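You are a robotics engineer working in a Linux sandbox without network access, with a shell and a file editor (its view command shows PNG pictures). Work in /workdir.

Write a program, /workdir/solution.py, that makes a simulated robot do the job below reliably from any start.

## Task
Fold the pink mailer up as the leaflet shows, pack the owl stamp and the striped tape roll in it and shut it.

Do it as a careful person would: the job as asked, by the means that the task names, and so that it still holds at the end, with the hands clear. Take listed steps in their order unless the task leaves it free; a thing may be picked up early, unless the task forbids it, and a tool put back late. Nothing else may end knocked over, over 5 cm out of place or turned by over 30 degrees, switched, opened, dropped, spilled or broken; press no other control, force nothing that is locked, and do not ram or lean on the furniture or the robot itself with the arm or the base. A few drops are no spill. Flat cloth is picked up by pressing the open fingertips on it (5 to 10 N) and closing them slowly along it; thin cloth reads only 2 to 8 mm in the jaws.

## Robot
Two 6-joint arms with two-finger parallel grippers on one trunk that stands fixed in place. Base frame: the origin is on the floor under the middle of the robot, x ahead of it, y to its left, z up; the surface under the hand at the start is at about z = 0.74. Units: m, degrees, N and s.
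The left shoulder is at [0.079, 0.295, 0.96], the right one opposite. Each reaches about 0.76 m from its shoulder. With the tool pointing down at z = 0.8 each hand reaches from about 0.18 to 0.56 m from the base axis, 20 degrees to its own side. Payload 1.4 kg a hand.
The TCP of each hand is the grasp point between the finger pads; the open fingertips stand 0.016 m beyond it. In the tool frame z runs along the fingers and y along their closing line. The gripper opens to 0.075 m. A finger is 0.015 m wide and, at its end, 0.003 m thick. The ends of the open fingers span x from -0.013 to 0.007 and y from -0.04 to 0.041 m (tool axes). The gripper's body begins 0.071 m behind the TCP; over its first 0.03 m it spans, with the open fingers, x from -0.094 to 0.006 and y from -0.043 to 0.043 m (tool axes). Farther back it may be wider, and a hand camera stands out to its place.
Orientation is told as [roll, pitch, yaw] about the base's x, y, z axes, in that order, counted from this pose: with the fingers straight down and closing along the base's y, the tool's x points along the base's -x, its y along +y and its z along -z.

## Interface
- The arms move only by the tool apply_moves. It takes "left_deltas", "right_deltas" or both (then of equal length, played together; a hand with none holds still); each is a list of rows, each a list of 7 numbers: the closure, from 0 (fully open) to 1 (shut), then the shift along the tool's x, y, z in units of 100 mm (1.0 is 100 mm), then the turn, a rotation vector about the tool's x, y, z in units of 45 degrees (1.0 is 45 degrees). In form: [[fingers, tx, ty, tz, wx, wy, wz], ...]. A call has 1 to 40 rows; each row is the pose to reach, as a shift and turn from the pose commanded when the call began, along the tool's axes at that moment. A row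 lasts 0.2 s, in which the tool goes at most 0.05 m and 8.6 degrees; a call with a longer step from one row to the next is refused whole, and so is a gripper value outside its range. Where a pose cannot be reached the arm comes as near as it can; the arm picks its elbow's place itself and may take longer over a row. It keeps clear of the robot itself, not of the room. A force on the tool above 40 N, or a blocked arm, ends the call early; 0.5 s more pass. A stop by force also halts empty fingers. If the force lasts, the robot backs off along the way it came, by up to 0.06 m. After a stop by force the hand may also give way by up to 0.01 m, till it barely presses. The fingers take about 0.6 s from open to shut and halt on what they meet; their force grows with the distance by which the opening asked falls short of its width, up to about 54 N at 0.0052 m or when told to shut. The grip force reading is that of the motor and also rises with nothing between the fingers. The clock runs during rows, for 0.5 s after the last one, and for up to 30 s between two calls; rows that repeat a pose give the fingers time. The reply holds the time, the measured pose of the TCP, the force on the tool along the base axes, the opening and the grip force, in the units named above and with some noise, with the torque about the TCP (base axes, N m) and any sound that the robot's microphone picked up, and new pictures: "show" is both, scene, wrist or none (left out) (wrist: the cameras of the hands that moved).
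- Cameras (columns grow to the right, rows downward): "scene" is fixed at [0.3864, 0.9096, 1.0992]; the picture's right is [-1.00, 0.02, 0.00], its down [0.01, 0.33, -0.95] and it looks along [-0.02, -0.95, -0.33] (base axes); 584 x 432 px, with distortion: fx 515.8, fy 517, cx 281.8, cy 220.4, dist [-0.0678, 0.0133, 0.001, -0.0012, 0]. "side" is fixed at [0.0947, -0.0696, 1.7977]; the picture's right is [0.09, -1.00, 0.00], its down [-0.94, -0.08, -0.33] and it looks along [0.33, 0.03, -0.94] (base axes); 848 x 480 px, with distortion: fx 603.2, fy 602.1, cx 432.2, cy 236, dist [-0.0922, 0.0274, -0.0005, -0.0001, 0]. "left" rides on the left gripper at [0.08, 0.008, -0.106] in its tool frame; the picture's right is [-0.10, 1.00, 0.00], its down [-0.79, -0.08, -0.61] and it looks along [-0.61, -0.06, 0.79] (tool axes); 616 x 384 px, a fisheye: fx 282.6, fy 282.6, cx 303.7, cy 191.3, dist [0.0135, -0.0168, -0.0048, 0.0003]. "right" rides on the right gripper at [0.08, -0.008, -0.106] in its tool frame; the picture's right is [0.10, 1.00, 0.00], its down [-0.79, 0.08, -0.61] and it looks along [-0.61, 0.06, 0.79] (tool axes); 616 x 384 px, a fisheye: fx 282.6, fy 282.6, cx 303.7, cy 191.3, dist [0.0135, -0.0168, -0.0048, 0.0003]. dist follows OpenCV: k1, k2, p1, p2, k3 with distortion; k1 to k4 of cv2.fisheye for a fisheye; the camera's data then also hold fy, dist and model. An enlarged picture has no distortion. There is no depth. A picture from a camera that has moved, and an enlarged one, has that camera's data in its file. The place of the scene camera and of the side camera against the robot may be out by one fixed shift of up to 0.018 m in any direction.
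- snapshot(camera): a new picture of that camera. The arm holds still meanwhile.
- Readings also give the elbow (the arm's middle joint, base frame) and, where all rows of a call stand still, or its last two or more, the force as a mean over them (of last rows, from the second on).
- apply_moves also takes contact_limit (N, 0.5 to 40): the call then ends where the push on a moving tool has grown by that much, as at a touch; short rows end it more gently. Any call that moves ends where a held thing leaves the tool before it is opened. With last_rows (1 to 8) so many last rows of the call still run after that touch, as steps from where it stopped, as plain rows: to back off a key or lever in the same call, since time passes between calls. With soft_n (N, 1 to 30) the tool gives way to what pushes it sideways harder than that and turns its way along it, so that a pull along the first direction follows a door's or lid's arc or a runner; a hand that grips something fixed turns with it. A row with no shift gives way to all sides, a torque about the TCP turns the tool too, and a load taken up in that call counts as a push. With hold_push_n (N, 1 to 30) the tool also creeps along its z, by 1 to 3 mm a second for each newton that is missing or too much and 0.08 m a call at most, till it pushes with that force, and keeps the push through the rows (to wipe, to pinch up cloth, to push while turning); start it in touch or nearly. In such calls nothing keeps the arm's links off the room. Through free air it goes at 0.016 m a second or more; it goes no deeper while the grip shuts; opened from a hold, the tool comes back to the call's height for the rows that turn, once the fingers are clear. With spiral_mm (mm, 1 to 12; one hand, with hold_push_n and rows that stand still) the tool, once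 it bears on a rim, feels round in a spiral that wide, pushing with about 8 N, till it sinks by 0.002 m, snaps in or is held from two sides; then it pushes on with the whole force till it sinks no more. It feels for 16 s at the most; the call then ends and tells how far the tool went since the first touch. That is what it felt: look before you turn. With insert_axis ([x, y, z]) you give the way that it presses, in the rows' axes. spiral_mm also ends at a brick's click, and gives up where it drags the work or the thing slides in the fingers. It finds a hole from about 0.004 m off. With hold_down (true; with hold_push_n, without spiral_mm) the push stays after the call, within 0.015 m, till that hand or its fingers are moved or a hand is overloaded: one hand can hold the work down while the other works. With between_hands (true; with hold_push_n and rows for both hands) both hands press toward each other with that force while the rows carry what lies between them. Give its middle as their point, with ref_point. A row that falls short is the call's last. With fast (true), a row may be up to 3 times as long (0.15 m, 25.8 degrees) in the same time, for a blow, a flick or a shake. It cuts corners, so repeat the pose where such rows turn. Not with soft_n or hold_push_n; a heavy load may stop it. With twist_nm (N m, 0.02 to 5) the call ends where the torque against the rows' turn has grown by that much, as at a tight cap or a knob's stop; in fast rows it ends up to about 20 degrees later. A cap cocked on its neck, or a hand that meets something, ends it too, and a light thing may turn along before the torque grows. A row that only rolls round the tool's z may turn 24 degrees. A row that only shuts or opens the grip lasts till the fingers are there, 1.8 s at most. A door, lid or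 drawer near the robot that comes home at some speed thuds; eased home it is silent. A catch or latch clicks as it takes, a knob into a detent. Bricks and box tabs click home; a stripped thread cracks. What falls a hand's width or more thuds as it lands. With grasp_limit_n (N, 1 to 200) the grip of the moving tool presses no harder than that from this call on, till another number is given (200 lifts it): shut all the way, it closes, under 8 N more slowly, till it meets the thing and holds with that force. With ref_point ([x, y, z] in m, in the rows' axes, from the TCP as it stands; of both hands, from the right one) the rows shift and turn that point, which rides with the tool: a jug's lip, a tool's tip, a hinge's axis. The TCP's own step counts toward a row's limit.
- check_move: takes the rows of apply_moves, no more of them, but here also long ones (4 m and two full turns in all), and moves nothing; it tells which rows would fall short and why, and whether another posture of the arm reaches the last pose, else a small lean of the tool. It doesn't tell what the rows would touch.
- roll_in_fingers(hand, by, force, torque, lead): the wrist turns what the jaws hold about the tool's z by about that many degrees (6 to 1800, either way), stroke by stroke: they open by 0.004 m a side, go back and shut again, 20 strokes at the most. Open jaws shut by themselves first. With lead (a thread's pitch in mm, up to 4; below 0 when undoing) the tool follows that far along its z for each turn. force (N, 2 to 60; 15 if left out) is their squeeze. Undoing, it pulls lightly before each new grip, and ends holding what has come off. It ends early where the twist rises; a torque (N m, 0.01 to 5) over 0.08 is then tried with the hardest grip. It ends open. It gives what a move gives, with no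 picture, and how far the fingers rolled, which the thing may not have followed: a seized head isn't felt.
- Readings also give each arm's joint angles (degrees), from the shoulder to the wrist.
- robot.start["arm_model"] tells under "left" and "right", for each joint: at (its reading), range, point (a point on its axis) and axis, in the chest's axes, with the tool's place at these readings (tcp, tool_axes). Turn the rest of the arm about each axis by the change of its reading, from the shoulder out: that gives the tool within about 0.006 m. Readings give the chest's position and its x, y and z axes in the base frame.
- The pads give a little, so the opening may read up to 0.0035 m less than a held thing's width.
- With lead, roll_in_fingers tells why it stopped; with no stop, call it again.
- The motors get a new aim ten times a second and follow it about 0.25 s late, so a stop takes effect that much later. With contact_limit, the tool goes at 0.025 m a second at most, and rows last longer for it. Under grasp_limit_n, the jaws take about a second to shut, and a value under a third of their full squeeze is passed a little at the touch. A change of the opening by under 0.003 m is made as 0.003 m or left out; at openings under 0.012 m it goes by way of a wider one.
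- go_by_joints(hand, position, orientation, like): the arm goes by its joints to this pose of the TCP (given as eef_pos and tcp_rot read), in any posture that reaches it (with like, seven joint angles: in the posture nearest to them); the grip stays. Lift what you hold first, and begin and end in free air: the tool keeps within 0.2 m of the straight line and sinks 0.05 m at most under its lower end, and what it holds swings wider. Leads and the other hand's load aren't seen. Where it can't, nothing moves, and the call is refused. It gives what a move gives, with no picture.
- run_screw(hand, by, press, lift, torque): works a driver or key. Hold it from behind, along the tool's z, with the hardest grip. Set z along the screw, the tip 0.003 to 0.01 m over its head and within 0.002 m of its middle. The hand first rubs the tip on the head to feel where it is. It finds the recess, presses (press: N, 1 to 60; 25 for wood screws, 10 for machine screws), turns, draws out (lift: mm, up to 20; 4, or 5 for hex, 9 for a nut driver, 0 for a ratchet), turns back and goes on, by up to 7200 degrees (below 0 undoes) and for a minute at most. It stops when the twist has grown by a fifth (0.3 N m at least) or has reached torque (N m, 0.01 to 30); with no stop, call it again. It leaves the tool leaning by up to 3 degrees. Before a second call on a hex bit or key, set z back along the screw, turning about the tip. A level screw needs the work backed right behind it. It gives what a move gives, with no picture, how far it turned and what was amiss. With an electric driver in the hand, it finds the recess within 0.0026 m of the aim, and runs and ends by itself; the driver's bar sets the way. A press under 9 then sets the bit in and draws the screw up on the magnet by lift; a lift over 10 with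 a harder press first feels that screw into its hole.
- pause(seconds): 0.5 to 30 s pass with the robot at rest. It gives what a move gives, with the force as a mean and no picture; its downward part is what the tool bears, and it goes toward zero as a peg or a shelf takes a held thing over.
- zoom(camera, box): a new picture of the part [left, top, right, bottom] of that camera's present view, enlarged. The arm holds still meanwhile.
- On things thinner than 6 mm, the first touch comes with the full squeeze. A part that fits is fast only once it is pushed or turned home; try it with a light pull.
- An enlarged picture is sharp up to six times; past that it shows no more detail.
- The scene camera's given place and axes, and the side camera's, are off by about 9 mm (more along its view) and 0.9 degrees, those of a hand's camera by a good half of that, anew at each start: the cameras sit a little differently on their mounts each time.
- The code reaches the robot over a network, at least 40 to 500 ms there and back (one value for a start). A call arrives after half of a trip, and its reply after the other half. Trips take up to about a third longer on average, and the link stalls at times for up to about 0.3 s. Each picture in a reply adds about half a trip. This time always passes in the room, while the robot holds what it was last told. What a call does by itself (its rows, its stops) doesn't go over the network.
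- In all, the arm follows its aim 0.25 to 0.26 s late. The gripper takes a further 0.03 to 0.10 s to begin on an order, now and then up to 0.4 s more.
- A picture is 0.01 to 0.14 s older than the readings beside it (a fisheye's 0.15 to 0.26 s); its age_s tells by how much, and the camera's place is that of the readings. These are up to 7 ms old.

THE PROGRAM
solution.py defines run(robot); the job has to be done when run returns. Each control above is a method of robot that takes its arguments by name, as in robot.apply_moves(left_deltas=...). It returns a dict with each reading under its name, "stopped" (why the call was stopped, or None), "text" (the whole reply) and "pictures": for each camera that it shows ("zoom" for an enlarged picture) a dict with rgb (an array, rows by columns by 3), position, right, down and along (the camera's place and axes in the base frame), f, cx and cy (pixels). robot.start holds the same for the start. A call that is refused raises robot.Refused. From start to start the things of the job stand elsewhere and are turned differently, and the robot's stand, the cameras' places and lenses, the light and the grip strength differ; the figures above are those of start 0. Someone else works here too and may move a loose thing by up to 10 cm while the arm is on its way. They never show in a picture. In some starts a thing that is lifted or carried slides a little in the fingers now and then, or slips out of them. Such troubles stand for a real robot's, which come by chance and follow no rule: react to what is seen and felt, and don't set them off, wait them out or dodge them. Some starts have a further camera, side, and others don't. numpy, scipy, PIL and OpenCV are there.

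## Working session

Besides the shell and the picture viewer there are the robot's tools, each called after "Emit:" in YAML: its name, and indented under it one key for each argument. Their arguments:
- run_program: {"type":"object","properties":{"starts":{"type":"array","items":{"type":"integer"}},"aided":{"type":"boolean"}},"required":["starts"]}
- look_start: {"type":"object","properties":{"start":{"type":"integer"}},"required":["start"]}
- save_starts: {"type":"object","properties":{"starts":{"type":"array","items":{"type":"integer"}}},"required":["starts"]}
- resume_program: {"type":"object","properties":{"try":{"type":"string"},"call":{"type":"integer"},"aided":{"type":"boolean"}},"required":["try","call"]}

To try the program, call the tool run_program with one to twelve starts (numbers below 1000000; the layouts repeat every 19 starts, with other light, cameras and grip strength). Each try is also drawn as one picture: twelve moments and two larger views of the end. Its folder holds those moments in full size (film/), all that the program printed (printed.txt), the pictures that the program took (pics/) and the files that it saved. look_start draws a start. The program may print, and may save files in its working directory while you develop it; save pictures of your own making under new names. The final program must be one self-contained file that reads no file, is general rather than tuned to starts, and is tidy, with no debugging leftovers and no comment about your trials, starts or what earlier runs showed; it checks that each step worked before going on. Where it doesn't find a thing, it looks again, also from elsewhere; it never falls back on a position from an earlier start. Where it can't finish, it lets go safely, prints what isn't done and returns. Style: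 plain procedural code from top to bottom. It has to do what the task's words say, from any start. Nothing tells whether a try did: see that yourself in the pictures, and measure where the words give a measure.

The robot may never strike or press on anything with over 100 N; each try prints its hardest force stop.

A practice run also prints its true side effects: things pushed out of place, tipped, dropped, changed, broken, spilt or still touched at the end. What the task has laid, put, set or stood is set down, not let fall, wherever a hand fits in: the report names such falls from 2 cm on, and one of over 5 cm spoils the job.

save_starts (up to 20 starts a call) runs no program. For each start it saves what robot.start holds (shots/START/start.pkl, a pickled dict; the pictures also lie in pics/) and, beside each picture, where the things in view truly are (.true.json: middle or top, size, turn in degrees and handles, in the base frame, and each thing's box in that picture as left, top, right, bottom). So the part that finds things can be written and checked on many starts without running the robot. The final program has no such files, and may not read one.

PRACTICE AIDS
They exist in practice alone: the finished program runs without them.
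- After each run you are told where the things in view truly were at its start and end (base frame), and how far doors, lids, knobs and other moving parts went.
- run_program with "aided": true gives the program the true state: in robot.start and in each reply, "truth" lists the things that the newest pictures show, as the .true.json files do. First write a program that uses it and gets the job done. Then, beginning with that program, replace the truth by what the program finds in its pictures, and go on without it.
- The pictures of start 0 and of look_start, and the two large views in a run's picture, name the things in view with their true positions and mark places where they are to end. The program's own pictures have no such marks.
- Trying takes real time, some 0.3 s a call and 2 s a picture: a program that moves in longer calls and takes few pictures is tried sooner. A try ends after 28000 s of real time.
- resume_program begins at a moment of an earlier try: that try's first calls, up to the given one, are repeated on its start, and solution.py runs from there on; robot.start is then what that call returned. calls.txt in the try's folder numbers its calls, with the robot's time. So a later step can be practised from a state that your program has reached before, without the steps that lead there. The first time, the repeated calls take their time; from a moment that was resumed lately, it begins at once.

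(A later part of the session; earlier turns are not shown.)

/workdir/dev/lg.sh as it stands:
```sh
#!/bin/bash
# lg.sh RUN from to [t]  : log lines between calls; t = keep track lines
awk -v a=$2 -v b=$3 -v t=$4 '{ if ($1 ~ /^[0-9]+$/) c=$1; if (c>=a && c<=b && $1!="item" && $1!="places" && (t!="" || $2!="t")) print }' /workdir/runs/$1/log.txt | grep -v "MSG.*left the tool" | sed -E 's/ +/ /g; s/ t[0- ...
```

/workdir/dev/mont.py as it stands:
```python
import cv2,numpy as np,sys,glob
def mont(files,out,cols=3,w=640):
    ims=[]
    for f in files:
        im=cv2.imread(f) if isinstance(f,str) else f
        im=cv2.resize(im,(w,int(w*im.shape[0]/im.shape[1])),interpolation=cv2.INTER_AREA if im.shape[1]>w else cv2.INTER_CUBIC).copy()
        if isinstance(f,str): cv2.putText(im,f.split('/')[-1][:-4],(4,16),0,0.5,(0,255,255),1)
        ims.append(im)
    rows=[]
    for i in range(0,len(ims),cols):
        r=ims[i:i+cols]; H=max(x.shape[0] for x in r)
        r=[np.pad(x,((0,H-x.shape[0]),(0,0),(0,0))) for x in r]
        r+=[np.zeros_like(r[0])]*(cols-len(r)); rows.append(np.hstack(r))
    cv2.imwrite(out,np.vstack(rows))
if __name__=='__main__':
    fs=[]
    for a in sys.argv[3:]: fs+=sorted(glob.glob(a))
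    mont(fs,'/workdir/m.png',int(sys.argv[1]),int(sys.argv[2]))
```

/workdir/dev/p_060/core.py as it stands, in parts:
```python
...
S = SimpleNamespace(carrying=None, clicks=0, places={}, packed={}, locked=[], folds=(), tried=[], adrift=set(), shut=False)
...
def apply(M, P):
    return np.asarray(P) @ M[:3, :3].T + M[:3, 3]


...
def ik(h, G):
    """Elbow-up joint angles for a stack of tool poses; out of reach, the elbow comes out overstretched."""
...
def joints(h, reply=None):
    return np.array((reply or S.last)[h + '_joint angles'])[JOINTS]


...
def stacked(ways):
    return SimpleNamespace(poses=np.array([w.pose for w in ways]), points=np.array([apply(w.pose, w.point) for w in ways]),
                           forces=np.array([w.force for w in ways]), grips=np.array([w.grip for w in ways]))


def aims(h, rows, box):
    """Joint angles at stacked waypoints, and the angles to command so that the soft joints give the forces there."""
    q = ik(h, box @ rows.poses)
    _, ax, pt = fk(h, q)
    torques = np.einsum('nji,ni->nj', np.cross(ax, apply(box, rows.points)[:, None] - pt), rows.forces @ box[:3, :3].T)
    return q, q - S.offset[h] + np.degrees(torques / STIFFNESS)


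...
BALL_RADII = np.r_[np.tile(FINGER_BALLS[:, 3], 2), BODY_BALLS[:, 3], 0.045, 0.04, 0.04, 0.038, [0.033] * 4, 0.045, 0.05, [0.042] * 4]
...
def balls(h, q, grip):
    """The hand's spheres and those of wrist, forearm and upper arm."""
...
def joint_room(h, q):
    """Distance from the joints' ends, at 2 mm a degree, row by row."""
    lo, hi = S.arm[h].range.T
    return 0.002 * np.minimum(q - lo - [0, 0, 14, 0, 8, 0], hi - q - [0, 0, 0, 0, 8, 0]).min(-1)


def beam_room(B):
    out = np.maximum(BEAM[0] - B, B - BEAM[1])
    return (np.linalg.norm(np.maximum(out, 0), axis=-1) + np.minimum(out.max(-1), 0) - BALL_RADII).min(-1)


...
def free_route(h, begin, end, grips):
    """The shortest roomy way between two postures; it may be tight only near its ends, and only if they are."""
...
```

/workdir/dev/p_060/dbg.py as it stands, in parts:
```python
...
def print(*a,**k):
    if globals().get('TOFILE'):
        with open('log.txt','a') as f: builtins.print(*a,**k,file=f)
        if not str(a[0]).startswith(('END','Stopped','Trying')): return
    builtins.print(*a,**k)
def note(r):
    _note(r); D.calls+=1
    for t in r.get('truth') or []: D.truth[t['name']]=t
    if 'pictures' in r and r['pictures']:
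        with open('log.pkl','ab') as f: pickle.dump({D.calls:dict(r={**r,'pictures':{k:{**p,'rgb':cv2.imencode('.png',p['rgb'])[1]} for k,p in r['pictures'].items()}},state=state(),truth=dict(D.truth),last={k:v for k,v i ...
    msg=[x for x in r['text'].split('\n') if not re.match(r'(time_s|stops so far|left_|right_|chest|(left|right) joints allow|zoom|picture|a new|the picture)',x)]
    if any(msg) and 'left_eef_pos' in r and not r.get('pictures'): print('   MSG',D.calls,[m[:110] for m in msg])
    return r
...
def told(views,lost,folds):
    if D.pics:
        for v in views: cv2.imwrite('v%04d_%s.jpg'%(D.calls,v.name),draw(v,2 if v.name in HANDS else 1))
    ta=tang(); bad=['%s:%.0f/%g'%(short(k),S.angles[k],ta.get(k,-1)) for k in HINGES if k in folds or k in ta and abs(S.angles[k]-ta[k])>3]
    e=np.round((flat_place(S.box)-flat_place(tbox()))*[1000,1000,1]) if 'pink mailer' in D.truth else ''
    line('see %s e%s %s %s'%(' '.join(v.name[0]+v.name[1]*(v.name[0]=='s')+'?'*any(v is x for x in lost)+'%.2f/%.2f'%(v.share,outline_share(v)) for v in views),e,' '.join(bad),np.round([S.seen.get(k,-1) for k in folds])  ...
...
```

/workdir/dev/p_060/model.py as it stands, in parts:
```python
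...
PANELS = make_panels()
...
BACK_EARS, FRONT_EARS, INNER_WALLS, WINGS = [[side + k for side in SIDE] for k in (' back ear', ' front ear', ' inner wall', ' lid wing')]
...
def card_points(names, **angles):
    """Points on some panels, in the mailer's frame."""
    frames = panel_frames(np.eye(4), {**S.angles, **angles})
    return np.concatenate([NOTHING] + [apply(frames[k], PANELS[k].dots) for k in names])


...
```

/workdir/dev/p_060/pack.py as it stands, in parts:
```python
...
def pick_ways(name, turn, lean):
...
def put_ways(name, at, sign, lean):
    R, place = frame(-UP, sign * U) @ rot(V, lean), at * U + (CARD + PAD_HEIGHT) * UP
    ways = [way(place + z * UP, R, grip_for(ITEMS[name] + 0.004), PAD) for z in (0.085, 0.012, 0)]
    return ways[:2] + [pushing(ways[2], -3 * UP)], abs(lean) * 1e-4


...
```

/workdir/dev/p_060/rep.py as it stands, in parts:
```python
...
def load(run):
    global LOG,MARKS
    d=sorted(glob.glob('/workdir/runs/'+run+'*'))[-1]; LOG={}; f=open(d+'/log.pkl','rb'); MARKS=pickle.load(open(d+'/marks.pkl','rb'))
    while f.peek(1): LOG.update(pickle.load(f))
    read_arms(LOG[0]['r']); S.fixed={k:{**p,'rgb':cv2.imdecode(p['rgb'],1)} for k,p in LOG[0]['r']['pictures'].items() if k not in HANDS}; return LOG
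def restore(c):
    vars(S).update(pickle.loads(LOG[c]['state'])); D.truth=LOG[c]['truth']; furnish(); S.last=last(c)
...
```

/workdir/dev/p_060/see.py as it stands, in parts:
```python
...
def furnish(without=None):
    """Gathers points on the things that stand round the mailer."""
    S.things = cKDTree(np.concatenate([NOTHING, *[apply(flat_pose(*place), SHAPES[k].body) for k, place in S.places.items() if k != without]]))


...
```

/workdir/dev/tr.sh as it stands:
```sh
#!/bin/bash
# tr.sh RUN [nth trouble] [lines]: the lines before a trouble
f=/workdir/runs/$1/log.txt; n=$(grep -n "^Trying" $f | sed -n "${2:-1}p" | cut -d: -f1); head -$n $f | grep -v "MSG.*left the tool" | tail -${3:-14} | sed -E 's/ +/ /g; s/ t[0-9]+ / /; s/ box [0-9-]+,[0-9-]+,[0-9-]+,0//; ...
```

```bash
cd /workdir/dev; cat p/place.py; W=150 ./lg.sh 060_start79 753 790 | sed -E 's/(fw|lwt|liw|rwt):[0-9/.]+ //g'
```

```text
# ---------------------------------------------------------------- taking hold

CARD = 2 * HALF
LEANS = range(-30, 41, 10)


def press_ways(spot, across, grip, sign, lean, force):
    """Two fingertips come down on flat card and press it."""
    R = frame(rot(across, lean) @ -UP, sign * np.cross(across, UP))
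    tip = corner(R, -UP) * [1, 0, 1]
    ways = [way(spot + z * UP, R, grip, tip) for z in (0.05, 0.012, CARD)]
    return ways + [pushing(ways[-1], -force * UP)], abs(lean) * 1e-4


def clamp_ways(name, at, sign, lean, force=0, most=180):
    """The fingers take an upright panel by its faces, from above, and press it down; they lean it back to the most that it may stand at."""
    hinge, out, up, axis = crease(name, at)
    along, normal = rot(axis, S.angles[name]) @ out, rot(axis, S.angles[name]) @ up
    R = frame(rot(normal, lean) @ -along, sign * axis)
    place = hinge + (PANELS[name].length - 0.023) * along
    ways = [way(place + z * along, R, 0.55) for z in (0.05, 0.034, 0)] + [way(place, R, 1.), way(place, R, 1., force=-force * along)]
    back, spring = rot(axis, min(0, most - S.angles[name])), 0.4 * np.clip(S.angles[name] - most, 0, 8)
    return ways + [way(hinge + back @ (place - hinge), back @ R, 1., force=-force * along - spring * normal)], abs(lean) * 1.2e-4


def hold(o):
    h, ways = approach(o)
    settle(h, ways[1], 0.002)
    follow(0.005, rest=1, **{h: ways[2:]})
    S.holding[h] = ways[-2::-1]
    line('hold', h, ways[1].point)  #D


def let_go(h):
    ways, S.holding[h] = S.holding[h], None
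    follow(0.008, 3, **{h: ways})


# ---------------------------------------------------------------- placing the mailer

CLEAR = 0.018
WORKSPACE = np.array([[0.24, -0.08, -175], [0.5, 0.32, -5]])
HANDY = np.array([0.39, 0.13, -90])


def card_room(places):
    """How far the mailer stays from the things round it, and its base from the table's edge, at each of some places."""
    M = np.array(list(panel_frames(np.eye(4), S.angles).values()))[EDGE_PANEL[::3]]
    dots = laid_out(np.einsum('nij,nj->ni', M[:, :3, :3], EDGE_POINTS[::3]) + M[:, :3, 3], places)
    base = laid_out(border(0.088, 0.052, 0, 2) if S.angles['back wall'] > 20 else border(0.06, 0.05, 0, 2) + 0.055 * V, places)
    return np.minimum(S.things.query(dots, distance_upper_bound=0.03)[0].min(1), base[..., 0].min(1) - S.edge + 0.008)


def route_to(goal):
    """Places through which the mailer can slide to a goal without brushing anything, or None."""
    here = flat_place(S.box)
    need = min(CLEAR, card_room(here[None])[0]) - 0.004
    middles = [(here + goal) / 2, np.r_[goal[:2], here[2]], np.r_[here[:2], goal[2]]]
    for aside, middle in product([(0, 0, 0), (0, 0.04, 0), (-0.03, 0.02, 0), (-0.03, 0.07, 0)], middles):
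        legs = [(here, middle + aside), (middle + aside, goal)]
        path = np.concatenate([np.linspace(a, b, 2 + int(np.abs((b - a) / [0.012, 0.012, 4]).max()))[1:] for a, b in legs])
        if card_room(path).min() >= need:
            return path


def better_place(jobs, least_cost, top):
    """The route to a place where one of the jobs can be done with more merit than that, or None."""
    here, path = flat_place(S.box), None
    places = np.random.default_rng(0).uniform(*WORKSPACE, (4000, 3))
    if not handles():
        places[:, 2] = here[2]
    places = places[card_room(places) > CLEAR]
    scale = [0.025, 0.025, 6e-5]
    effort = np.linalg.norm((places - here) * scale, axis=1) + np.linalg.norm((places - HANDY) * scale, axis=1) - np.linalg.norm((here - HANDY) * scale)
    for count, i in enumerate(np.argsort(effort)):
        if merit(ROOMY, least_cost) - effort[i] < top or path is not None and count > 250:
            break
        found = best(flat_pose(*places[i]), jobs)
        if found and found.merit - effort[i] > top:
            route = route_to(places[i])
            if route is not None:
                path, top = route, found.merit - effort[i]
                S.why = 'room %.0f cost %.0f/%.0f n%d' % (found.room * 1000, found.cost * 1000, least_cost * 1000, count)  #D
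    return path


def plan(make_jobs):
    """Chooses one of some jobs and the hands' ways for it, after moving the mailer if the arms lack room where it lies."""
    for moves_left in range(4, -1, -1):
        jobs = [job for job in make_jobs() if [] not in job]
        found = best(S.box, jobs)
        least_cost = min([sum(min(group.options[0].cost for group in side) for side in job if side) for job in jobs], default=0)
        if not jobs or not moves_left or found and found.merit > merit(0.012, least_cost + 0.004):
            break
        if moves_left == 4:
            find_tray(overview())
        path = better_place(jobs, least_cost, found.merit + 0.003 if found else -np.inf)
        if path is None:
            break
        print('  move', np.round(flat_place(S.box), 3), '->', np.round(path[-1], 3), S.why, 'from', found and '%.0f cost %.0f' % (found.room * 1000, found.cost * 1000))  #D
        carry([flat_pose(*place) for place in path])
    if found is None:
        raise Trouble('no room for the hands')
    S.room = found.room  #D
    return found.worker, found.helper


def handles():
    """Places on upright panels by which the mailer can be taken."""
    if S.angles['front wall'] > 65:
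        return [('front wall', at) for at in (-0.04, -0.02, 0.02, 0.04)]
    return [(name, 0.0775) for name in BACK_EARS if S.angles[name] > 65]


def taken_along(M, w):
    M = np.linalg.inv(S.box) @ M
    return way(apply(M @ w.pose, w.point), M[:3, :3] @ w.pose[:3, :3], w.grip, w.point, w.force)


def carry_ways(name, at, sign, lean, path):
    ways, _ = clamp_ways(name, at, sign, lean)
    return ways[:4] + [taken_along(M, ways[3]) for M in path] + [taken_along(path[-1], w) for w in ways[2::-1]], 0.01 * (1 + ways[0].pose[2, 2])


def drag_ways(turn, sign, lean, path):
    """With nothing to take hold of, the shut fingers press on the blank's middle and slide it."""
    ways, cost = press_ways(np.array([0, 0.06, 0]), rot(UP, turn) @ U, 1., sign, lean, 9)
    pull = pushing(ways[3], ways[3].force + 7 * unit((np.linalg.inv(S.box) @ path[-1])[:3, 3]))
    return ways + [taken_along(M, pull) for M in path] + [taken_along(path[-1], w) for w in ways[::-1]], cost


def carry(path):
    """Slides the mailer along a path, or as far along it as one grasp allows."""
    for share in (1, 0.7, 0.45, 0.25):
        part = path[:int(np.ceil(len(path) * share))]
        ways = [group for name, at in handles() for group in options(carry_ways, product([name], [at], (1, -1), range(-45, 46, 15), [part]), moved=card_but([name]))]
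        found = best(S.box, [(ways or options(drag_ways, product(range(0, 180, 30), (1, -1), (-15, 0, 15), [part]), moved=card_but()), None)])
        if found and found.room > 0.005:
            break
    if not found:
        raise Trouble('the mailer cannot be moved')
    S.room = found.room  #D
    h, ways = approach(found.worker)
    settle(h, ways[1], 0.002)
    follow(0.006, rest=1, **{h: ways[2:4]})
    before = true_pose(h)
    if handles():
        ways = [taken_along(M, standing(h)) for M in part]
        follow(0.012, 4, rest=1, **{h: ways})
        settle(h, ways[-1], 0.003)
    else:
        follow(0.012, 4, rest=1, **{h: ways[4:-4]})
    after = true_pose(h)
    line('carried', h, TIP)  #D
    draw_back(h, 0.55 if handles() else 1., 0, 0.055)
    R = rotv(logr(after[:3, :3] @ before[:3, :3].T) * UP)
    S.box = T((apply(after, TIP) - R @ apply(before, TIP)) * [1, 1, 0], R) @ S.box
    loosen(0.008, 3)
    check(h)
753 see r0.88/0.65 sc0.87/0.91 l0.94/0.88 e[-6 1 0] l:3/1.2 [65] box 428,180,-101,0 l=1.2 tf=58.3
753 == MARK fold the tuck flap cpu185 box 428,180,-101,0 fw=90.5 bw=89.9 l=1.2 tf=58.3 lfe=89.5 lbe=89.5 low=89.6 lwt=83 liw=96.3 llw=93 rfe=89.5 rbe=
 tray [370 -253 -43] [0.83 0.88 0.74] None
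 move [0.422 0.181 -100.588] -> [0.368 0.155 -120.488] room 40 cost 3/0 n177 from None
 go left room 69/69 cost 10 [1 32 111 43 76 80] carry_ways front wall -0.02 -1 -15
759 see l?0.05/0.33 e[-6 1 0] box 428,180,-101,0
761 see sc0.93/0.93 r0.76/0.76 e[-6 1 0] box 428,180,-101,0
769 carried l[0.8 -83.9 39.4] F[0.3 -2.8 -4.4] o2.4 g50 box 382,156,-121,0 fw=91.2 bw=90.6
774 see l?0.03/0.15 sc0.94/0.93 r0.78/0.79 e[-5 1 1] box 382,156,-121,0 tf=57.8
 move [0.377 0.157 -119.656] -> [0.368 0.155 -120.488] room 40 cost 3/0 n5 from 5 cost 3
 go left room 58/58 cost 9 [44 28 120 40 104 -75] carry_ways front wall 0.02 1 15
776 see l?0.30/0.48 e[-5 2 0] rlw:90/73.2 box 382,155,-120,0 rlw=73.2
778 see sc0.95/0.95 r0.91/0.91 e[-5 1 0] rlw:90/73.2 box 382,155,-120,0
785 carried l[24.6 -53.8 43.5] F[-0.9 -0.8 -3.5] o2.4 g51 box 377,152,-120,0 l=2.2 rwt=90.6 rlw=73.7
790 see l0.64/0.58 sc0.95/0.95 r0.86/0.84 e[-4 0 0] rlw:90/73.7 box 377,152,-120,0
 go right room 32/32 cost 3 [44 50 47 56 70 -8] close_ways 0.015 1 30 0.045
```

```bash
cd /workdir/dev/p; export OMP_NUM_THREADS=1 OPENBLAS_NUM_THREADS=1; grep -E "^77[3-6] " ../../runs/060_start79/calls.txt | cut -c1-200; cat > x3.py <<'E'
exec(open('/workdir/dev/p/rep.py').read())
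load('060_start79'); restore(776); goal=S.command['left'].copy(); restore(774); h='left'
vars(S).update(pickle.loads(LOG[776]['state'])); S.command[h]=pickle.loads(LOG[774]['state'])['command'][h]
a,b=ik(h,S.command[h])[0],ik(h,goal)[0]; print(a.round(),b.round(),{k:round(S.angles[k]) for k in WINGS+['lid','tuck flap']})
path=free_route(h,a,b,{0.55}); 
for q in path[::3]:
    B=apply(np.linalg.inv(S.box),balls(h,q+S.offset[h],0.55)[0]); 
    out=[]
    for k in ('right lid wing','tuck flap','lid'):
        g=cKDTree(card_points([k])).query(B)[0]-BALL_RADII; out.append('%s %.0f#%d'%(k[:5],g.min()*1000,g.argmin()))
    print(q.round(),np.round(B[0]*1000),*out)
E
python3 x3.py
```

```text
773 1462.6 s zoom
774 1462.8 s snapshot
775 1473.6 s apply_moves
776 1473.7 s snapshot
[6 25 109 54 78 62] [45 22 115 49 105 -78] {'left lid wing': 92, 'right lid wing': 90, 'lid': 3, 'tuck flap': 58}
[7 24 110 54 79 58] [-15 -76 99] right 91#11 tuck  6#20 lid 53#23
[9 22 113 52 82 46] [-13 -94 97] right 87#14 tuck  14#23 lid 50#26
[12 19 116 51 84 35] [-14 -111 95] right 89#14 tuck  11#26 lid 52#26
[14 17 119 50 87 24] [-17 -125 94] right 97#18 tuck  12#26 lid 58#26
[16 14 123 49 89 12] [-23 -137 93] right 95#16 tuck  20#26 lid 67#26
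[19 12 126 48 92 1] [-29 -146 93] right 82#17 tuck  29#34 lid 76#34
[21 10 129 47 95 -10] [-36 -152 94] right 75#17 tuck  32#34 lid 82#34
[25 12 126 47 96 -21] [-37 -135 94] right 58#17 tuck  28#34 lid 74#34
[29 13 124 48 98 -32] [-34 -116 95] right 46#17 tuck  17#28 lid 64#28
[32 15 122 48 99 -42] [-28 -96 95] right 38#7 tuck  10#28 lid 54#28
[36 17 120 48 101 -53] [-18 -75 95] right 11#7 tuck  8#28 lid 47#28
[40 19 118 49 102 -63] [-4 -54 95] right 4#7 tuck  11#25 lid 45#28
[43 21 116 49 104 -74] [14 -34 94] right 7#9 tuck  3#22 lid 49#25
```

```bash
cd /workdir/runs; cat 060_*/log.txt | grep "^  go" | sed -E 's/.*cost ([0-9]+) \[[^]]*\] ([a-z_]+) ?(front wall|left|right|tuck flap)? ?(back ear|front ear|inner wall|outer wall|lid wing)?.*/\2_\3\4 \1/; s/left|right//; s/ ([a-z])/\1/g' | awk '{a[$1]=a[$1]" "$2} END{for(k in a) print k, a[k]}' | python3 -c "
import sys,collections
for l in sorted(sys.stdin):
    k,*v=l.split(); print(k,len(v),dict(sorted(collections.Counter(map(int,[x for x in v if x.isdigit()])).items())))"; cd ../dev; W=150 ./tr.sh 060_start88 1 12;  W=150 ./tr.sh 060_start88 2 9; cat p/pack.py
```

```text
bend_ways_ 5 {1: 4, 4: 1}
carry_ways_backear 41 {0: 40, 1: 1}
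carry_ways_frontwall 67 {0: 61, 8: 1, 9: 1, 10: 3, 12: 1}
clamp_ways_frontwall 53 {2: 10, 3: 1, 4: 21, 5: 14, 6: 1, 7: 3, 8: 1, 10: 2}
clamp_ways_outerwall 13 {4: 2, 5: 3, 6: 1, 7: 4, 8: 1, 9: 2}
clamp_ways_tuckflap 10 {4: 5, 5: 5}
close_ways_ 11 {2: 1, 3: 8, 6: 2}
curl_ways_frontear 46 {0: 24, 1: 4, 3: 8, 4: 2, 6: 3, 9: 2, 12: 2, 15: 1}
curl_ways_lidwing 10 {0: 10}
drag_ways_ 9 {0: 9}
flip_ways_backear 27 {0: 11, 1: 8, 2: 6, 3: 2}
flip_ways_frontwall 27 {0: 4, 1: 4, 2: 8, 3: 4, 5: 3, 6: 2, 8: 1, 9: 1}
flip_ways_innerwall 24 {1: 2, 2: 15, 3: 4, 8: 2, 10: 1}
pick_ways_ 13 {0: 1, 2: 12}
press_ways_ 53 {0: 26, 1: 26, 2: 1}
put_ways_ 11 {2: 5, 4: 1, 5: 2, 6: 3}
raise_ways_backear 31 {0: 11, 2: 16, 5: 1, 6: 1, 12: 1, 17: 1}
side_ways_ 38 {3: 3, 4: 4, 5: 5, 6: 12, 7: 7, 8: 3, 9: 1, 10: 1, 11: 2}
sweep_ways_backear 24 {11: 15, 12: 1, 13: 2, 14: 2, 16: 4}
sweep_ways_frontwall 12 {12: 1, 13: 8, 15: 3}
528 see l0.82/0.63 e[-10 -7 -0] liw:92/88.2 rwt:87/92.9 riw:91/86.5
534 carried l[-47.2 -60.2 42.2] F[-1 -0.2 -2.4] o2.4 g56 box 367,147,-120,1
539 see l0.86/0.76 sc0.92/0.90 r0.87/0.89 e[-10 -5 -1] fw:93/89.4 liw:92/88.2 rwt:87/92.8 riw:91/86.5
 go right room 26/14 cost 2 [25 64 55 49 81 -39] pick_ways owl stamp 0 -15
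 item owl r[534 -65 155]0.82 T[546 -62 753] 155 0
 go right room 24/14 cost 2 [26 67 49 52 81 -38] pick_ways owl stamp 0 -15
 item owl r[539 -61 154]0.86 T[546 -62 753] 155 0
548 down r[79.3 261.5 17] F[-0.6 0.2 -1.5] o62.1 g0
549 gripped r[78.8 261.6 14] F[-0 -0.1 -0.4] o41.7 g16
 go right room 14/14 cost 2 [56 58 67 40 89 -3] put_ways owl stamp 0.028 1 -15
 MSG 551 ['stopped in row 1 (right hand): the force on the tool passed its limit at 40 N (the readings are from after the']
Trying again to pack the stamp and the tape: a move was cut short: stopped in row 1 (right hand): the force on the tool passed its limit at 40 N (the 
5 see sc1.00/1.00 l0.97/0.96 r?1.00/1.00 e[-2 -2 -1]
 tray [525 -102 -30] [0.74 0.89 0.84] None
 item owl s[544 -63 156]0.52 l[543 -63 -211]0.65 r[544 -63 -205]0.57 T[546 -62 753] 155 0
 item tape s[503 -135 23]0.50 l[501 -135 -150]0.65 r[502 -134 -123]0.86 T[505 -133 753] -30 0
 places leaf[664 120 1] tray[525 -102 -30] owl [543 -63 -211] tape[502 -134 -123] edge 0.202
5 == MARK survey cpu5
 go left room 65/65 cost 0 [1 48 90 43 87 -18] flip_ways left back ear 0.078 -1 0
7 see l0.92/0.92 e[-5 -2 -0]
13 press l[-77.7 78.3 0.6] F[-0.8 0.3 -17.3] o59.8 g0 l[-137.3 78.4 -2.3] F[-0.8 0.3 -17.3] o59.8 g0


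# ---------------------------------------------------------------- packing

ITEMS = {'owl stamp': 0.042, 'tape roll': 0.048}
PAD = np.array([-0.003, 0, 0.009])
PAD_HEIGHT = 0.011
TRAY_FLOOR = 0.004
SLOT = 0.028


def pick_ways(name, turn, lean):
    M = np.linalg.inv(S.box) @ flat_pose(*S.places[name])
    R = frame(-UP, M[:3, :3] @ rot(UP, turn) @ V) @ rot(V, lean)
    on_tray = (np.abs(apply(np.linalg.inv(flat_pose(*S.places['tray'])), [*S.places[name][:2], TABLE])[:2]) < [0.06, 0.09]).all()
    place = M[:3, 3] + (PAD_HEIGHT + (TRAY_FLOOR if on_tray else CARD * in_mailer(name))) * UP
    grip = grip_for(ITEMS[name] + (0.008 if in_mailer(name) else 0.02))
    return [way(place + z * UP, R, grip, PAD) for z in (0.1, 0.025, 0)], abs(lean) * 1e-4


def put_ways(name, at, sign, lean):
    R, place = frame(-UP, sign * U) @ rot(V, lean), at * U + (CARD + PAD_HEIGHT) * UP
    ways = [way(place + z * UP, R, grip_for(ITEMS[name] + 0.004), PAD) for z in (0.085, 0.012, 0)]
    return ways[:2] + [pushing(ways[2], -3 * UP)], abs(lean) * 1e-4


def in_mailer(name):
    return (np.abs(apply(np.linalg.inv(S.box), [*S.places[name][:2], TABLE])[:2]) < [0.066, 0.036]).all()


def picks(name, **only):
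    turns = (0, 180) if name == 'owl stamp' else range(0, 360, 20)
    furnish(without=name)
    found = rated(options(pick_ways, product([name], turns, only.get('leans', range(-45, 46, 15))), card_but(), most=300), S.box, only.get('hands', HANDS))
    furnish()
    return found


def put_job(name, h, leans):
    slots = [-np.sign(at[0]) * SLOT for at in S.packed.values()] or [-SLOT, SLOT]
    return options(put_ways, product([name], slots, (1, -1), leans), card_but(['base']), hands=[h], least=0.009), None


def seek(name):
    """Looks for a thing all over the table, from afar and then from nearer."""
    for attempt in range(5):
        views = overview() if not attempt else [glance(apply(np.linalg.inv(S.box), [*S.places['tray'][:2], TABLE]) * (attempt % 2), 90 * attempt)]
        if find_item(views, name, S.places['tray'], 0.16) or find_item(views, name, (0.42, 0, 0), 0.45):
            return
    raise Trouble('the %s is not to be seen' % name)


def holds(h, name):
    return ITEMS[name] - 0.007 < S.last[h + '_opening'] < ITEMS[name] + 0.011


def pick_up(name):
    """Takes a thing with the hand and the lean with which it can also be put into the mailer."""
    def jobs():
        found = [o for o in picks(name) if o.room > 0.006]
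        return [put_job(name, h, {o.choice[2] for o in found if o.hand == h}) for h in HANDS]

    seek(name)
    put, _ = plan(jobs)
    h, lean = put.hand, put.choice[3]
    park(OTHER[h])
    for _ in range(4):
        found = picks(name, hands=[h], leans=[lean])
        if not found:
            raise Trouble('the %s is out of reach' % name)
        o, expected = min(found, key=lambda o: apart(S.box @ o.ways[0].pose, S.command[h])[1] * 4e-5 - merit(o.room, o.cost)), S.places[name]
        go_line(o)  #D
        travel(h, o.ways[0])
        view = picture(h)
        if not (find_item([view], name, expected, 0.025) or find_item([view], name, expected, 0.13)):
            raise Trouble('the %s is not where it was' % name)
        if np.linalg.norm((S.places[name] - expected)[:2]) < 0.012:
            break
    turn = o.choice[1] + expected[2] - S.places[name][2]
    ways, _ = pick_ways(name, turn if name == 'tape roll' else 180 * round(turn / 180), lean)
    settle(h, ways[1], 0.002)
    follow(0.006, rest=1, **{h: ways[2]})
    line('down', h, PAD)  #D
    for w in ways:
        w.grip = 1.
    follow(rest=5, limit=20, **{h: ways[2]})
    line('gripped', h, PAD)  #D
    if not holds(h, name):
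        raise Trouble('the %s is not in the fingers' % name)
    S.carrying, S.lean = h, lean
    del S.places[name]
    furnish()
    follow(0.01, **{h: ways[1::-1]})


def put_in(name):
    """Sets the thing in the fingers down in the mailer."""
    h = S.carrying
    found = best(S.box, [put_job(name, h, [S.lean])]) or best(S.box, [put_job(name, h, range(-45, 46, 15))])
    if found is None:
        raise Trouble('no room to put the %s in' % name)
    ways = found.worker.ways
    go_line(found.worker)  #D
    free = ways[2].grip
    for w in ways:
        w.grip = 1.
    travel(h, ways[0])
    still_there(h)
    if not holds(h, name):
        raise Trouble('the %s has slipped' % name)
    settle(h, ways[0], 0.0015)
    line('above', h, PAD)  #D
    track(h, [shifted(ways[1], 0.03 * UP), ways[1]], 0.008)
    follow(0.004, rest=1, **{h: ways[2]})
    line('set', h, PAD)  #D
    S.carrying = None
    for w in ways:
        w.grip = grip_for(max(S.last[h + '_opening'] + 0.005, 2 * HALF_OPEN * (1 - free)))
    follow(rest=3, limit=200, **{h: ways[2]})
    line('opened', h, PAD)  #D
    follow(0.008, **{h: [pushing(ways[2], NO_FORCE), ways[1], ways[0]]})
    S.packed[name] = found.worker.choice[1], 0
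    check(h)


def pack(names):
    """Puts a thing into the mailer and sees that it lies there."""
    name, S.folds = names[0], []
    if S.carrying and not holds(S.carrying, name):
        S.carrying = None
    if not S.carrying:
        pick_up(name)
    put_in(name)
    at = apply(S.box, [*S.packed.pop(name), 0])
    for turn in (90, 0, 180):
        view = glance(np.array([0, -0.01, 0.02]), turn)
        loosen(0.004, 2)
        take_in([view])
        if find_item([view], name, (*at[:2], 0), 0.04) and in_mailer(name):
            S.packed[name] = apply(np.linalg.inv(S.box), [*S.places.pop(name)[:2], TABLE])[:2]
            return
    raise Trouble('the %s does not lie in the mailer' % name)
```

```bash
cd /workdir/dev; W=250 ./lg.sh 060_start88 548 580 t | grep -v "^ item" | cut -c1-200 | head -24; grep -A1 -E "^55[0-3] " ../runs/060_start88/calls.txt | cut -c1-120 | head; grep -c . ../runs/060_start88/log.txt; tail -4 ../runs/060_start88/log.txt | cut -c1-220; grep -h "force on the tool" ../runs/0[56]*/log.txt | cut -c1-70 | sort | uniq -c | sort -rn | head -20
```

```text
548 down r[79.3 261.5 17] F[-0.6 0.2 -1.5] o62.1 g0 box 366,147,-120,0
549 gripped r[78.8 261.6 14] F[-0 -0.1 -0.4] o41.7 g16 box 366,147,-120,0
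 go right room 14/14 cost 2 [56 58 67 40 89 -3] put_ways owl stamp 0.028 1 -15
 MSG 551 ['stopped in row 1 (right hand): the force on the tool passed its limit at 40 N (the readings are from after the']
Trying again to pack the stamp and the tape: a move was cut short: stopped in row 1 (right hand): the force on the tool passed its limit at 40 N (the readings are from after the stop); the commanded p
551 TROUBLE box 366,147,-120,0
 MSG 553 ["right hand out of reach, approached as far as the arm can: row 6 (row 6: the arm can't take that pose from thi", 'stopped in row 6 (right hand): the force on the tool passed its limit at 40
558 see l0.98/0.98 r0.98/0.90 sc0.96/0.94 e[-9 -6 -1] fw:93/89.4 liw:91/88.2 rwt:87/92.8 riw:91/86.5 box 366,147,-120,0
 go right room 13/14 cost 2 [56 58 67 40 89 -3] put_ways owl stamp 0.028 1 -15
560 see r?0.07/0.60 e[-9 -6 -1] fw:93/89.4 liw:91/88.2 rwt:87/92.8 riw:91/86.5 box 366,147,-120,0
562 see sc0.89/0.89 l0.96/0.96 e[-9 -6 -1] fw:93/89.4 liw:91/88.2 rwt:87/92.8 riw:91/86.5 box 366,147,-120,0
564 above r[28.4 0.2 98] F[-0.1 -0.2 -0.2] o41.7 g16 box 366,147,-120,0
565 t [28 0 56] r[28 2 57.8] F[-0.4 -0.3 -1.1] o41.7 g16 box 366,147,-120,0
566 t [28 0 26] r[29.6 0.2 24.2] F[-0.4 -0.2 -0.6] o41.7 g16 box 366,147,-120,0
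567 set r[31 -0.4 13.8] F[-1.1 -0.1 -4.1] o41.7 g16 box 366,147,-120,0
568 opened r[30.8 0.5 13.6] F[-1.1 -0.2 -4] o46.6 g0 box 366,147,-120,0
572 see r0.72/0.65 sc0.89/0.88 l0.97/0.97 e[-10 -6 -1] fw:93/89.4 liw:91/88.2 rwt:87/92.8 riw:91/86.5 box 366,147,-120,0
576 see l0.87/0.86 e[-14 -5 -1] fw:93/89.4 rwt:87/92.8 riw:91/86.5 box 369,143,-118,0 l=-1
576 == MARK pack the stamp and the tape cpu120 box 369,143,-118,0 fw=89.4 bw=89.4 l=-1 lfe=89.4 lbe=89.4 low=89.6 lwt=91.2 liw=88.2 rfe=89.4 rbe=89.4 row=89.6 rwt=92.8 riw=86.5
 tray [512 -114 -33] [0 0 0.97] None
 move [0.355 0.138 -119.341] -> [0.352 0.118 -126.538] room 24 cost 4/4 n49 from None
 go left room 78/78 cost 0 [13 23 121 39 91 74] carry_ways front wall -0.04 -1 0
550 999.3 s apply_moves
551 1001.5 s apply_moves
552 1002.4 s apply_moves
553 1004.4 s apply_moves
554 1005.2 s go_by_joints
501
795 see l0.99/0.97 sc0.75/0.94 r0.95/0.95 e[-11 -4 -1] l:88/91.5 rwt:88/91.9 [54] t1470 box 374,120,-70,0
795 == MARK shut the lid cpu176 t1470 box 374,120,-70,0 fw=89.2 bw=91.2 l=91.5 tf=88.1 lfe=89.4 lbe=89.5 low=89.6 lwt=90.4 liw=89 llw=92.8 rfe=89.5 rbe=89.5 row=89.6 rwt=91.9 riw=87.4 rlw=92.4
END cpu176 ['shut the lid'] troubles 1
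796 MARK end t1478 box 374,120,-70,0 fw=89.2 bw=91.2 l=91.5 tf=88.1 lfe=89.4 lbe=89.5 low=89.6 lwt=90.4 liw=89 llw=92.8 rfe=89.5 rbe=89.5 row=89.6 rwt=91.9 riw=87.4 rlw=92.4
      3 Trying again to lock the sides: a move was cut short: stopped in row 2
      2 Trying again to lock the sides: a move was cut short: stopped in row 3
      1 a move was cut short: stopped in row 8 (right hand): the force on the 
      1 Trying again to pack the stamp and the tape: a move was cut short: sto
      1 Trying again to lock the sides: a move was cut short: stopped in row 5
      1 Trying again to lift the front and side flaps: a move was cut short: s
      1    MSG 662 ['stopped in row 2 (left hand): the force on the tool passe
      1    MSG 619 ['stopped in row 2 (left hand): the force on the tool passe
      1    MSG 616 ['stopped in row 2 (left hand): the force on the tool passe
      1    MSG 582 ['stopped in row 3 (left hand): the force on the tool passe
      1    MSG 553 ["right hand out of reach, approached as far as the arm can
      1    MSG 551 ['stopped in row 1 (right hand): the force on the tool pass
      1    MSG 506 ['stopped in row 5 (left hand): the force on the tool passe
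      1    MSG 498 ['stopped in row 8 (right hand): the force on the tool pass
      1    MSG 475 ['left hand out of reach, approached as far as the arm can:
      1    MSG 166 ['stopped in row 1 (right hand): the force on the tool pass
```

```bash
cd /workdir/dev/p; export OMP_NUM_THREADS=1 OPENBLAS_NUM_THREADS=1; grep "^Trying" ../../runs/060_start88/log.txt | cut -c100-600; cat > x3.py <<'E'
exec(open('/workdir/dev/p/rep.py').read())
load('060_start88'); c=max(k for k in LOG if k<548); restore(c); h='right'
print(c,joints(h),S.arm[h].range.tolist(),S.places)
ways,_=pick_ways('owl stamp',0,-15); q,told=aims(h,stacked(ways),S.box); print(told.round(),joint_room(h,told),joint_room(h,q-S.offset[h]))
B=balls(h,told[0],0.4)[0]; print(beam_room(B[None]), np.round(B[33:]*1000)); print(S.offset)
w,_=put_ways('owl stamp',0.028,1,-15); S.carrying=h; del S.places['owl stamp']; furnish()
p=free_route(h,told[0],aims(h,stacked(w),S.box)[1][0],{1.}); print(p[:6].round())
print(cKDTree(apply(S.box,card_points(PANELS))).query(B)[0].round(3)-BALL_RADII)
E
python3 x3.py; python3 ../mont.py 2 700 '/workdir/runs/060_start88/v054[0-7]_*' '/workdir/runs/060_start88/v0558_scene*'
```

```text
he force on the tool passed its limit at 40 N (the readings are from after the stop); the commanded pose is now the measured one
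544 [27 64.2 32.5 69.3 82 -33.8] [[-148.0, 173.0], [-88.0, 118.0], [2.0, 175.0], [-88.0, 88.0], [2.0, 178.0], [-118.0, 118.0]] {'leaflet': array([0.663765, 0.119638, 1.43118]), 'tray': array([0.509355, -0.109258, -30.9306]), 'owl stamp': array([0.533898, -0.0647437, 154.936]), 'tape roll': array([0.488951, -0.147296, 62.7159])}
[[27 66 28 71 82 -34]
 [27 66 45 54 82 -34]
 [27 68 48 50 82 -34]] [0.0244623 0.0587185 0.0632972] [0.0244623 0.0587185 0.0632972]
[0.0792926] [[588 -32 1052]
 [548 -52 1040]
 [524 -87 1107]
 [506 -51 1107]
 [472 -91 1111]
 [431 -112 1115]
 [390 -132 1118]
 [350 -153 1122]
 [309 -174 1125]
 [293 -182 1066]
 [250 -203 1045]
 [207 -225 1024]
 [164 -247 1003]
 [121 -269 981]]
{'left': array([1.30232, -0.224499, 0.568722, 0.696093, 0.655691, 1.08968]), 'right': array([-0.914606, -0.795271, 1.5392, 1.75723, -1.12908, -4.03444]), 'scene': array([0.0086617, -0.021138, 0.00214275, 0.0104987, -0.0043777, -0.0146751]), 'side': array([0, 0, 0, 0, 0, 0])}
[[27 65 28 70 83 -33]
 [28 64 28 69 84 -32]
 [28 63 27 68 85 -31]
 [28 62 27 67 87 -30]
 [29 61 27 65 88 -29]
 [29 60 26 64 89 -28]]
[0.176 0.172 0.173 0.168 0.163 0.16 0.156 0.154 0.158 0.155 0.224 0.225 0.224 0.223 0.224 0.221 0.221 0.221 0.225 0.222 0.217 0.188 0.158 0.214 0.184 0.154 0.213 0.183 0.153 0.171 0.199 0.209 0.206 0.203 0.183 0.217 0.189 0.203 0.206 0.217 0.235
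 0.247 0.216 0.236 0.257 0.285 0.319]
```

```bash
cd /workdir/dev/p; cat /tmp/e4a.log /tmp/e4b.log | tail; pgrep -f ev4.py; cat > ev5.py <<'E'
import pickle,numpy as np,collections
O=pickle.load(open('/tmp/e4a.pkl','rb'))+pickle.load(open('/tmp/e4b.pkl','rb'))
print(len(O),sorted({o[0][-2:] for o in O}))
def err(c,ta):
    ks=list(c); 
    if len(ks)==3: return max(abs(c[ks[0]]-ta[ks[0]]),abs(sum(c.values())-sum(ta[k] for k in ks)))
    return abs(c[ks[0]]-ta[ks[0]])
for tag,w in dict(cur=(1,0,0,1),mask=(0,1,0,1),maskpen=(0,1,-.15,1),mask2=(0,1,0,.5),half=(.3,.7,-.1,1)).items():
    bad=[];marg=collections.defaultdict(list)
    for run,c,k,cand,ta,before,t in O:
        s=t@w; e=np.array([err(x,ta) for x in cand]); i=s.argmax()
        m=(s[e<=8].max() if (e<=8).any() else -99)-(s[e>20].max() if (e>20).any() else 0); marg[k.replace('left ','').replace('right ','')].append(m)
        if e[i]>9: bad.append('%s/%d %s %s T%.0f m%.0f e%.0f'%(run[-2:],c,''.join(x[0] for x in k.split()),[round(v) for v in cand[i].values()],ta[k],m,t[i,1]))
    print(tag,len(bad),bad); print('   ',{k:np.percentile(v,[0,10,50]).round().tolist() for k,v in marg.items()})
E
python3 ev5.py
```

```text
211 ['76', '78', '79', '81', '84', '85', '86', '88', '89', '91', '93', '94']
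cur 13 ['86/453 lfe [-2] T91 m-11 e-3', '86/490 lfe [-2] T96 m-6 e-3', '76/389 lfe [-2] T92 m-3 e-2', '76/425 lfe [-2] T96 m-1 e-1', '78/333 rfe [-2] T92 m-1 e-2', '81/365 lfe [-2] T91 m-1 e-2', '81/419 lfe [-2] T96 m-7 e-3', '89/425 rfe [-2] T92 m-6 e-2', '89/459 rfe [-10] T97 m-6 e-1', '85/324 rfe [-2] T94 m-2 e-2', '85/358 rfe [-2] T98 m-1 e-2', '85/392 rfe [-2] T101 m-5 e-2', '94/273 lfe [-20] T-10 m7 e11']
    {'back ear': [17.0, 29.0, 53.0], 'inner wall': [81.0, 92.0, 112.0], 'front wall': [40.0, 85.0, 183.0], 'front ear': [-11.0, -4.0, 11.0], 'back wall': [222.0, 347.0, 456.0], 'outer wall': [15.0, 15.0, 50.0], 'lid wing': [5.0, 7.0, 30.0], 'lid': [1.0, 27.0, 129.0]}
mask 3 ['89/459 rfe [82] T97 m2 e4', '94/273 lfe [-20] T-10 m7 e11', '94/510 row [22, 45, 27] T21 m14 e32']
    {'back ear': [16.0, 26.0, 46.0], 'inner wall': [83.0, 92.0, 111.0], 'front wall': [40.0, 75.0, 182.0], 'front ear': [0.0, 5.0, 13.0], 'back wall': [218.0, 344.0, 447.0], 'outer wall': [14.0, 14.0, 43.0], 'lid wing': [8.0, 11.0, 29.0], 'lid': [4.0, 19.0, 118.0]}
maskpen 2 ['89/459 rfe [82] T97 m2 e4', '94/273 lfe [-20] T-10 m7 e11']
    {'back ear': [16.0, 26.0, 44.0], 'inner wall': [78.0, 88.0, 109.0], 'front wall': [41.0, 76.0, 182.0], 'front ear': [0.0, 5.0, 12.0], 'back wall': [223.0, 346.0, 452.0], 'outer wall': [10.0, 12.0, 39.0], 'lid wing': [8.0, 9.0, 30.0], 'lid': [5.0, 20.0, 130.0]}
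mask2 4 ['78/974 l [55, 104] T90 m-3 e11', '89/459 rfe [82] T97 m2 e4', '94/273 lfe [-20] T-10 m5 e11', '94/510 row [22, 45, 27] T21 m2 e32']
    {'back ear': [16.0, 24.0, 41.0], 'inner wall': [75.0, 81.0, 97.0], 'front wall': [32.0, 67.0, 161.0], 'front ear': [0.0, 5.0, 12.0], 'back wall': [186.0, 261.0, 322.0], 'outer wall': [2.0, 10.0, 38.0], 'lid wing': [9.0, 12.0, 25.0], 'lid': [-3.0, 8.0, 88.0]}
half 2 ['89/459 rfe [82] T97 m2 e4', '94/273 lfe [-20] T-10 m7 e11']
    {'back ear': [16.0, 27.0, 46.0], 'inner wall': [79.0, 89.0, 109.0], 'front wall': [40.0, 79.0, 183.0], 'front ear': [0.0, 4.0, 12.0], 'back wall': [223.0, 346.0, 451.0], 'outer wall': [13.0, 13.0, 42.0], 'lid wing': [7.0, 10.0, 30.0], 'lid': [4.0, 22.0, 130.0]}
```

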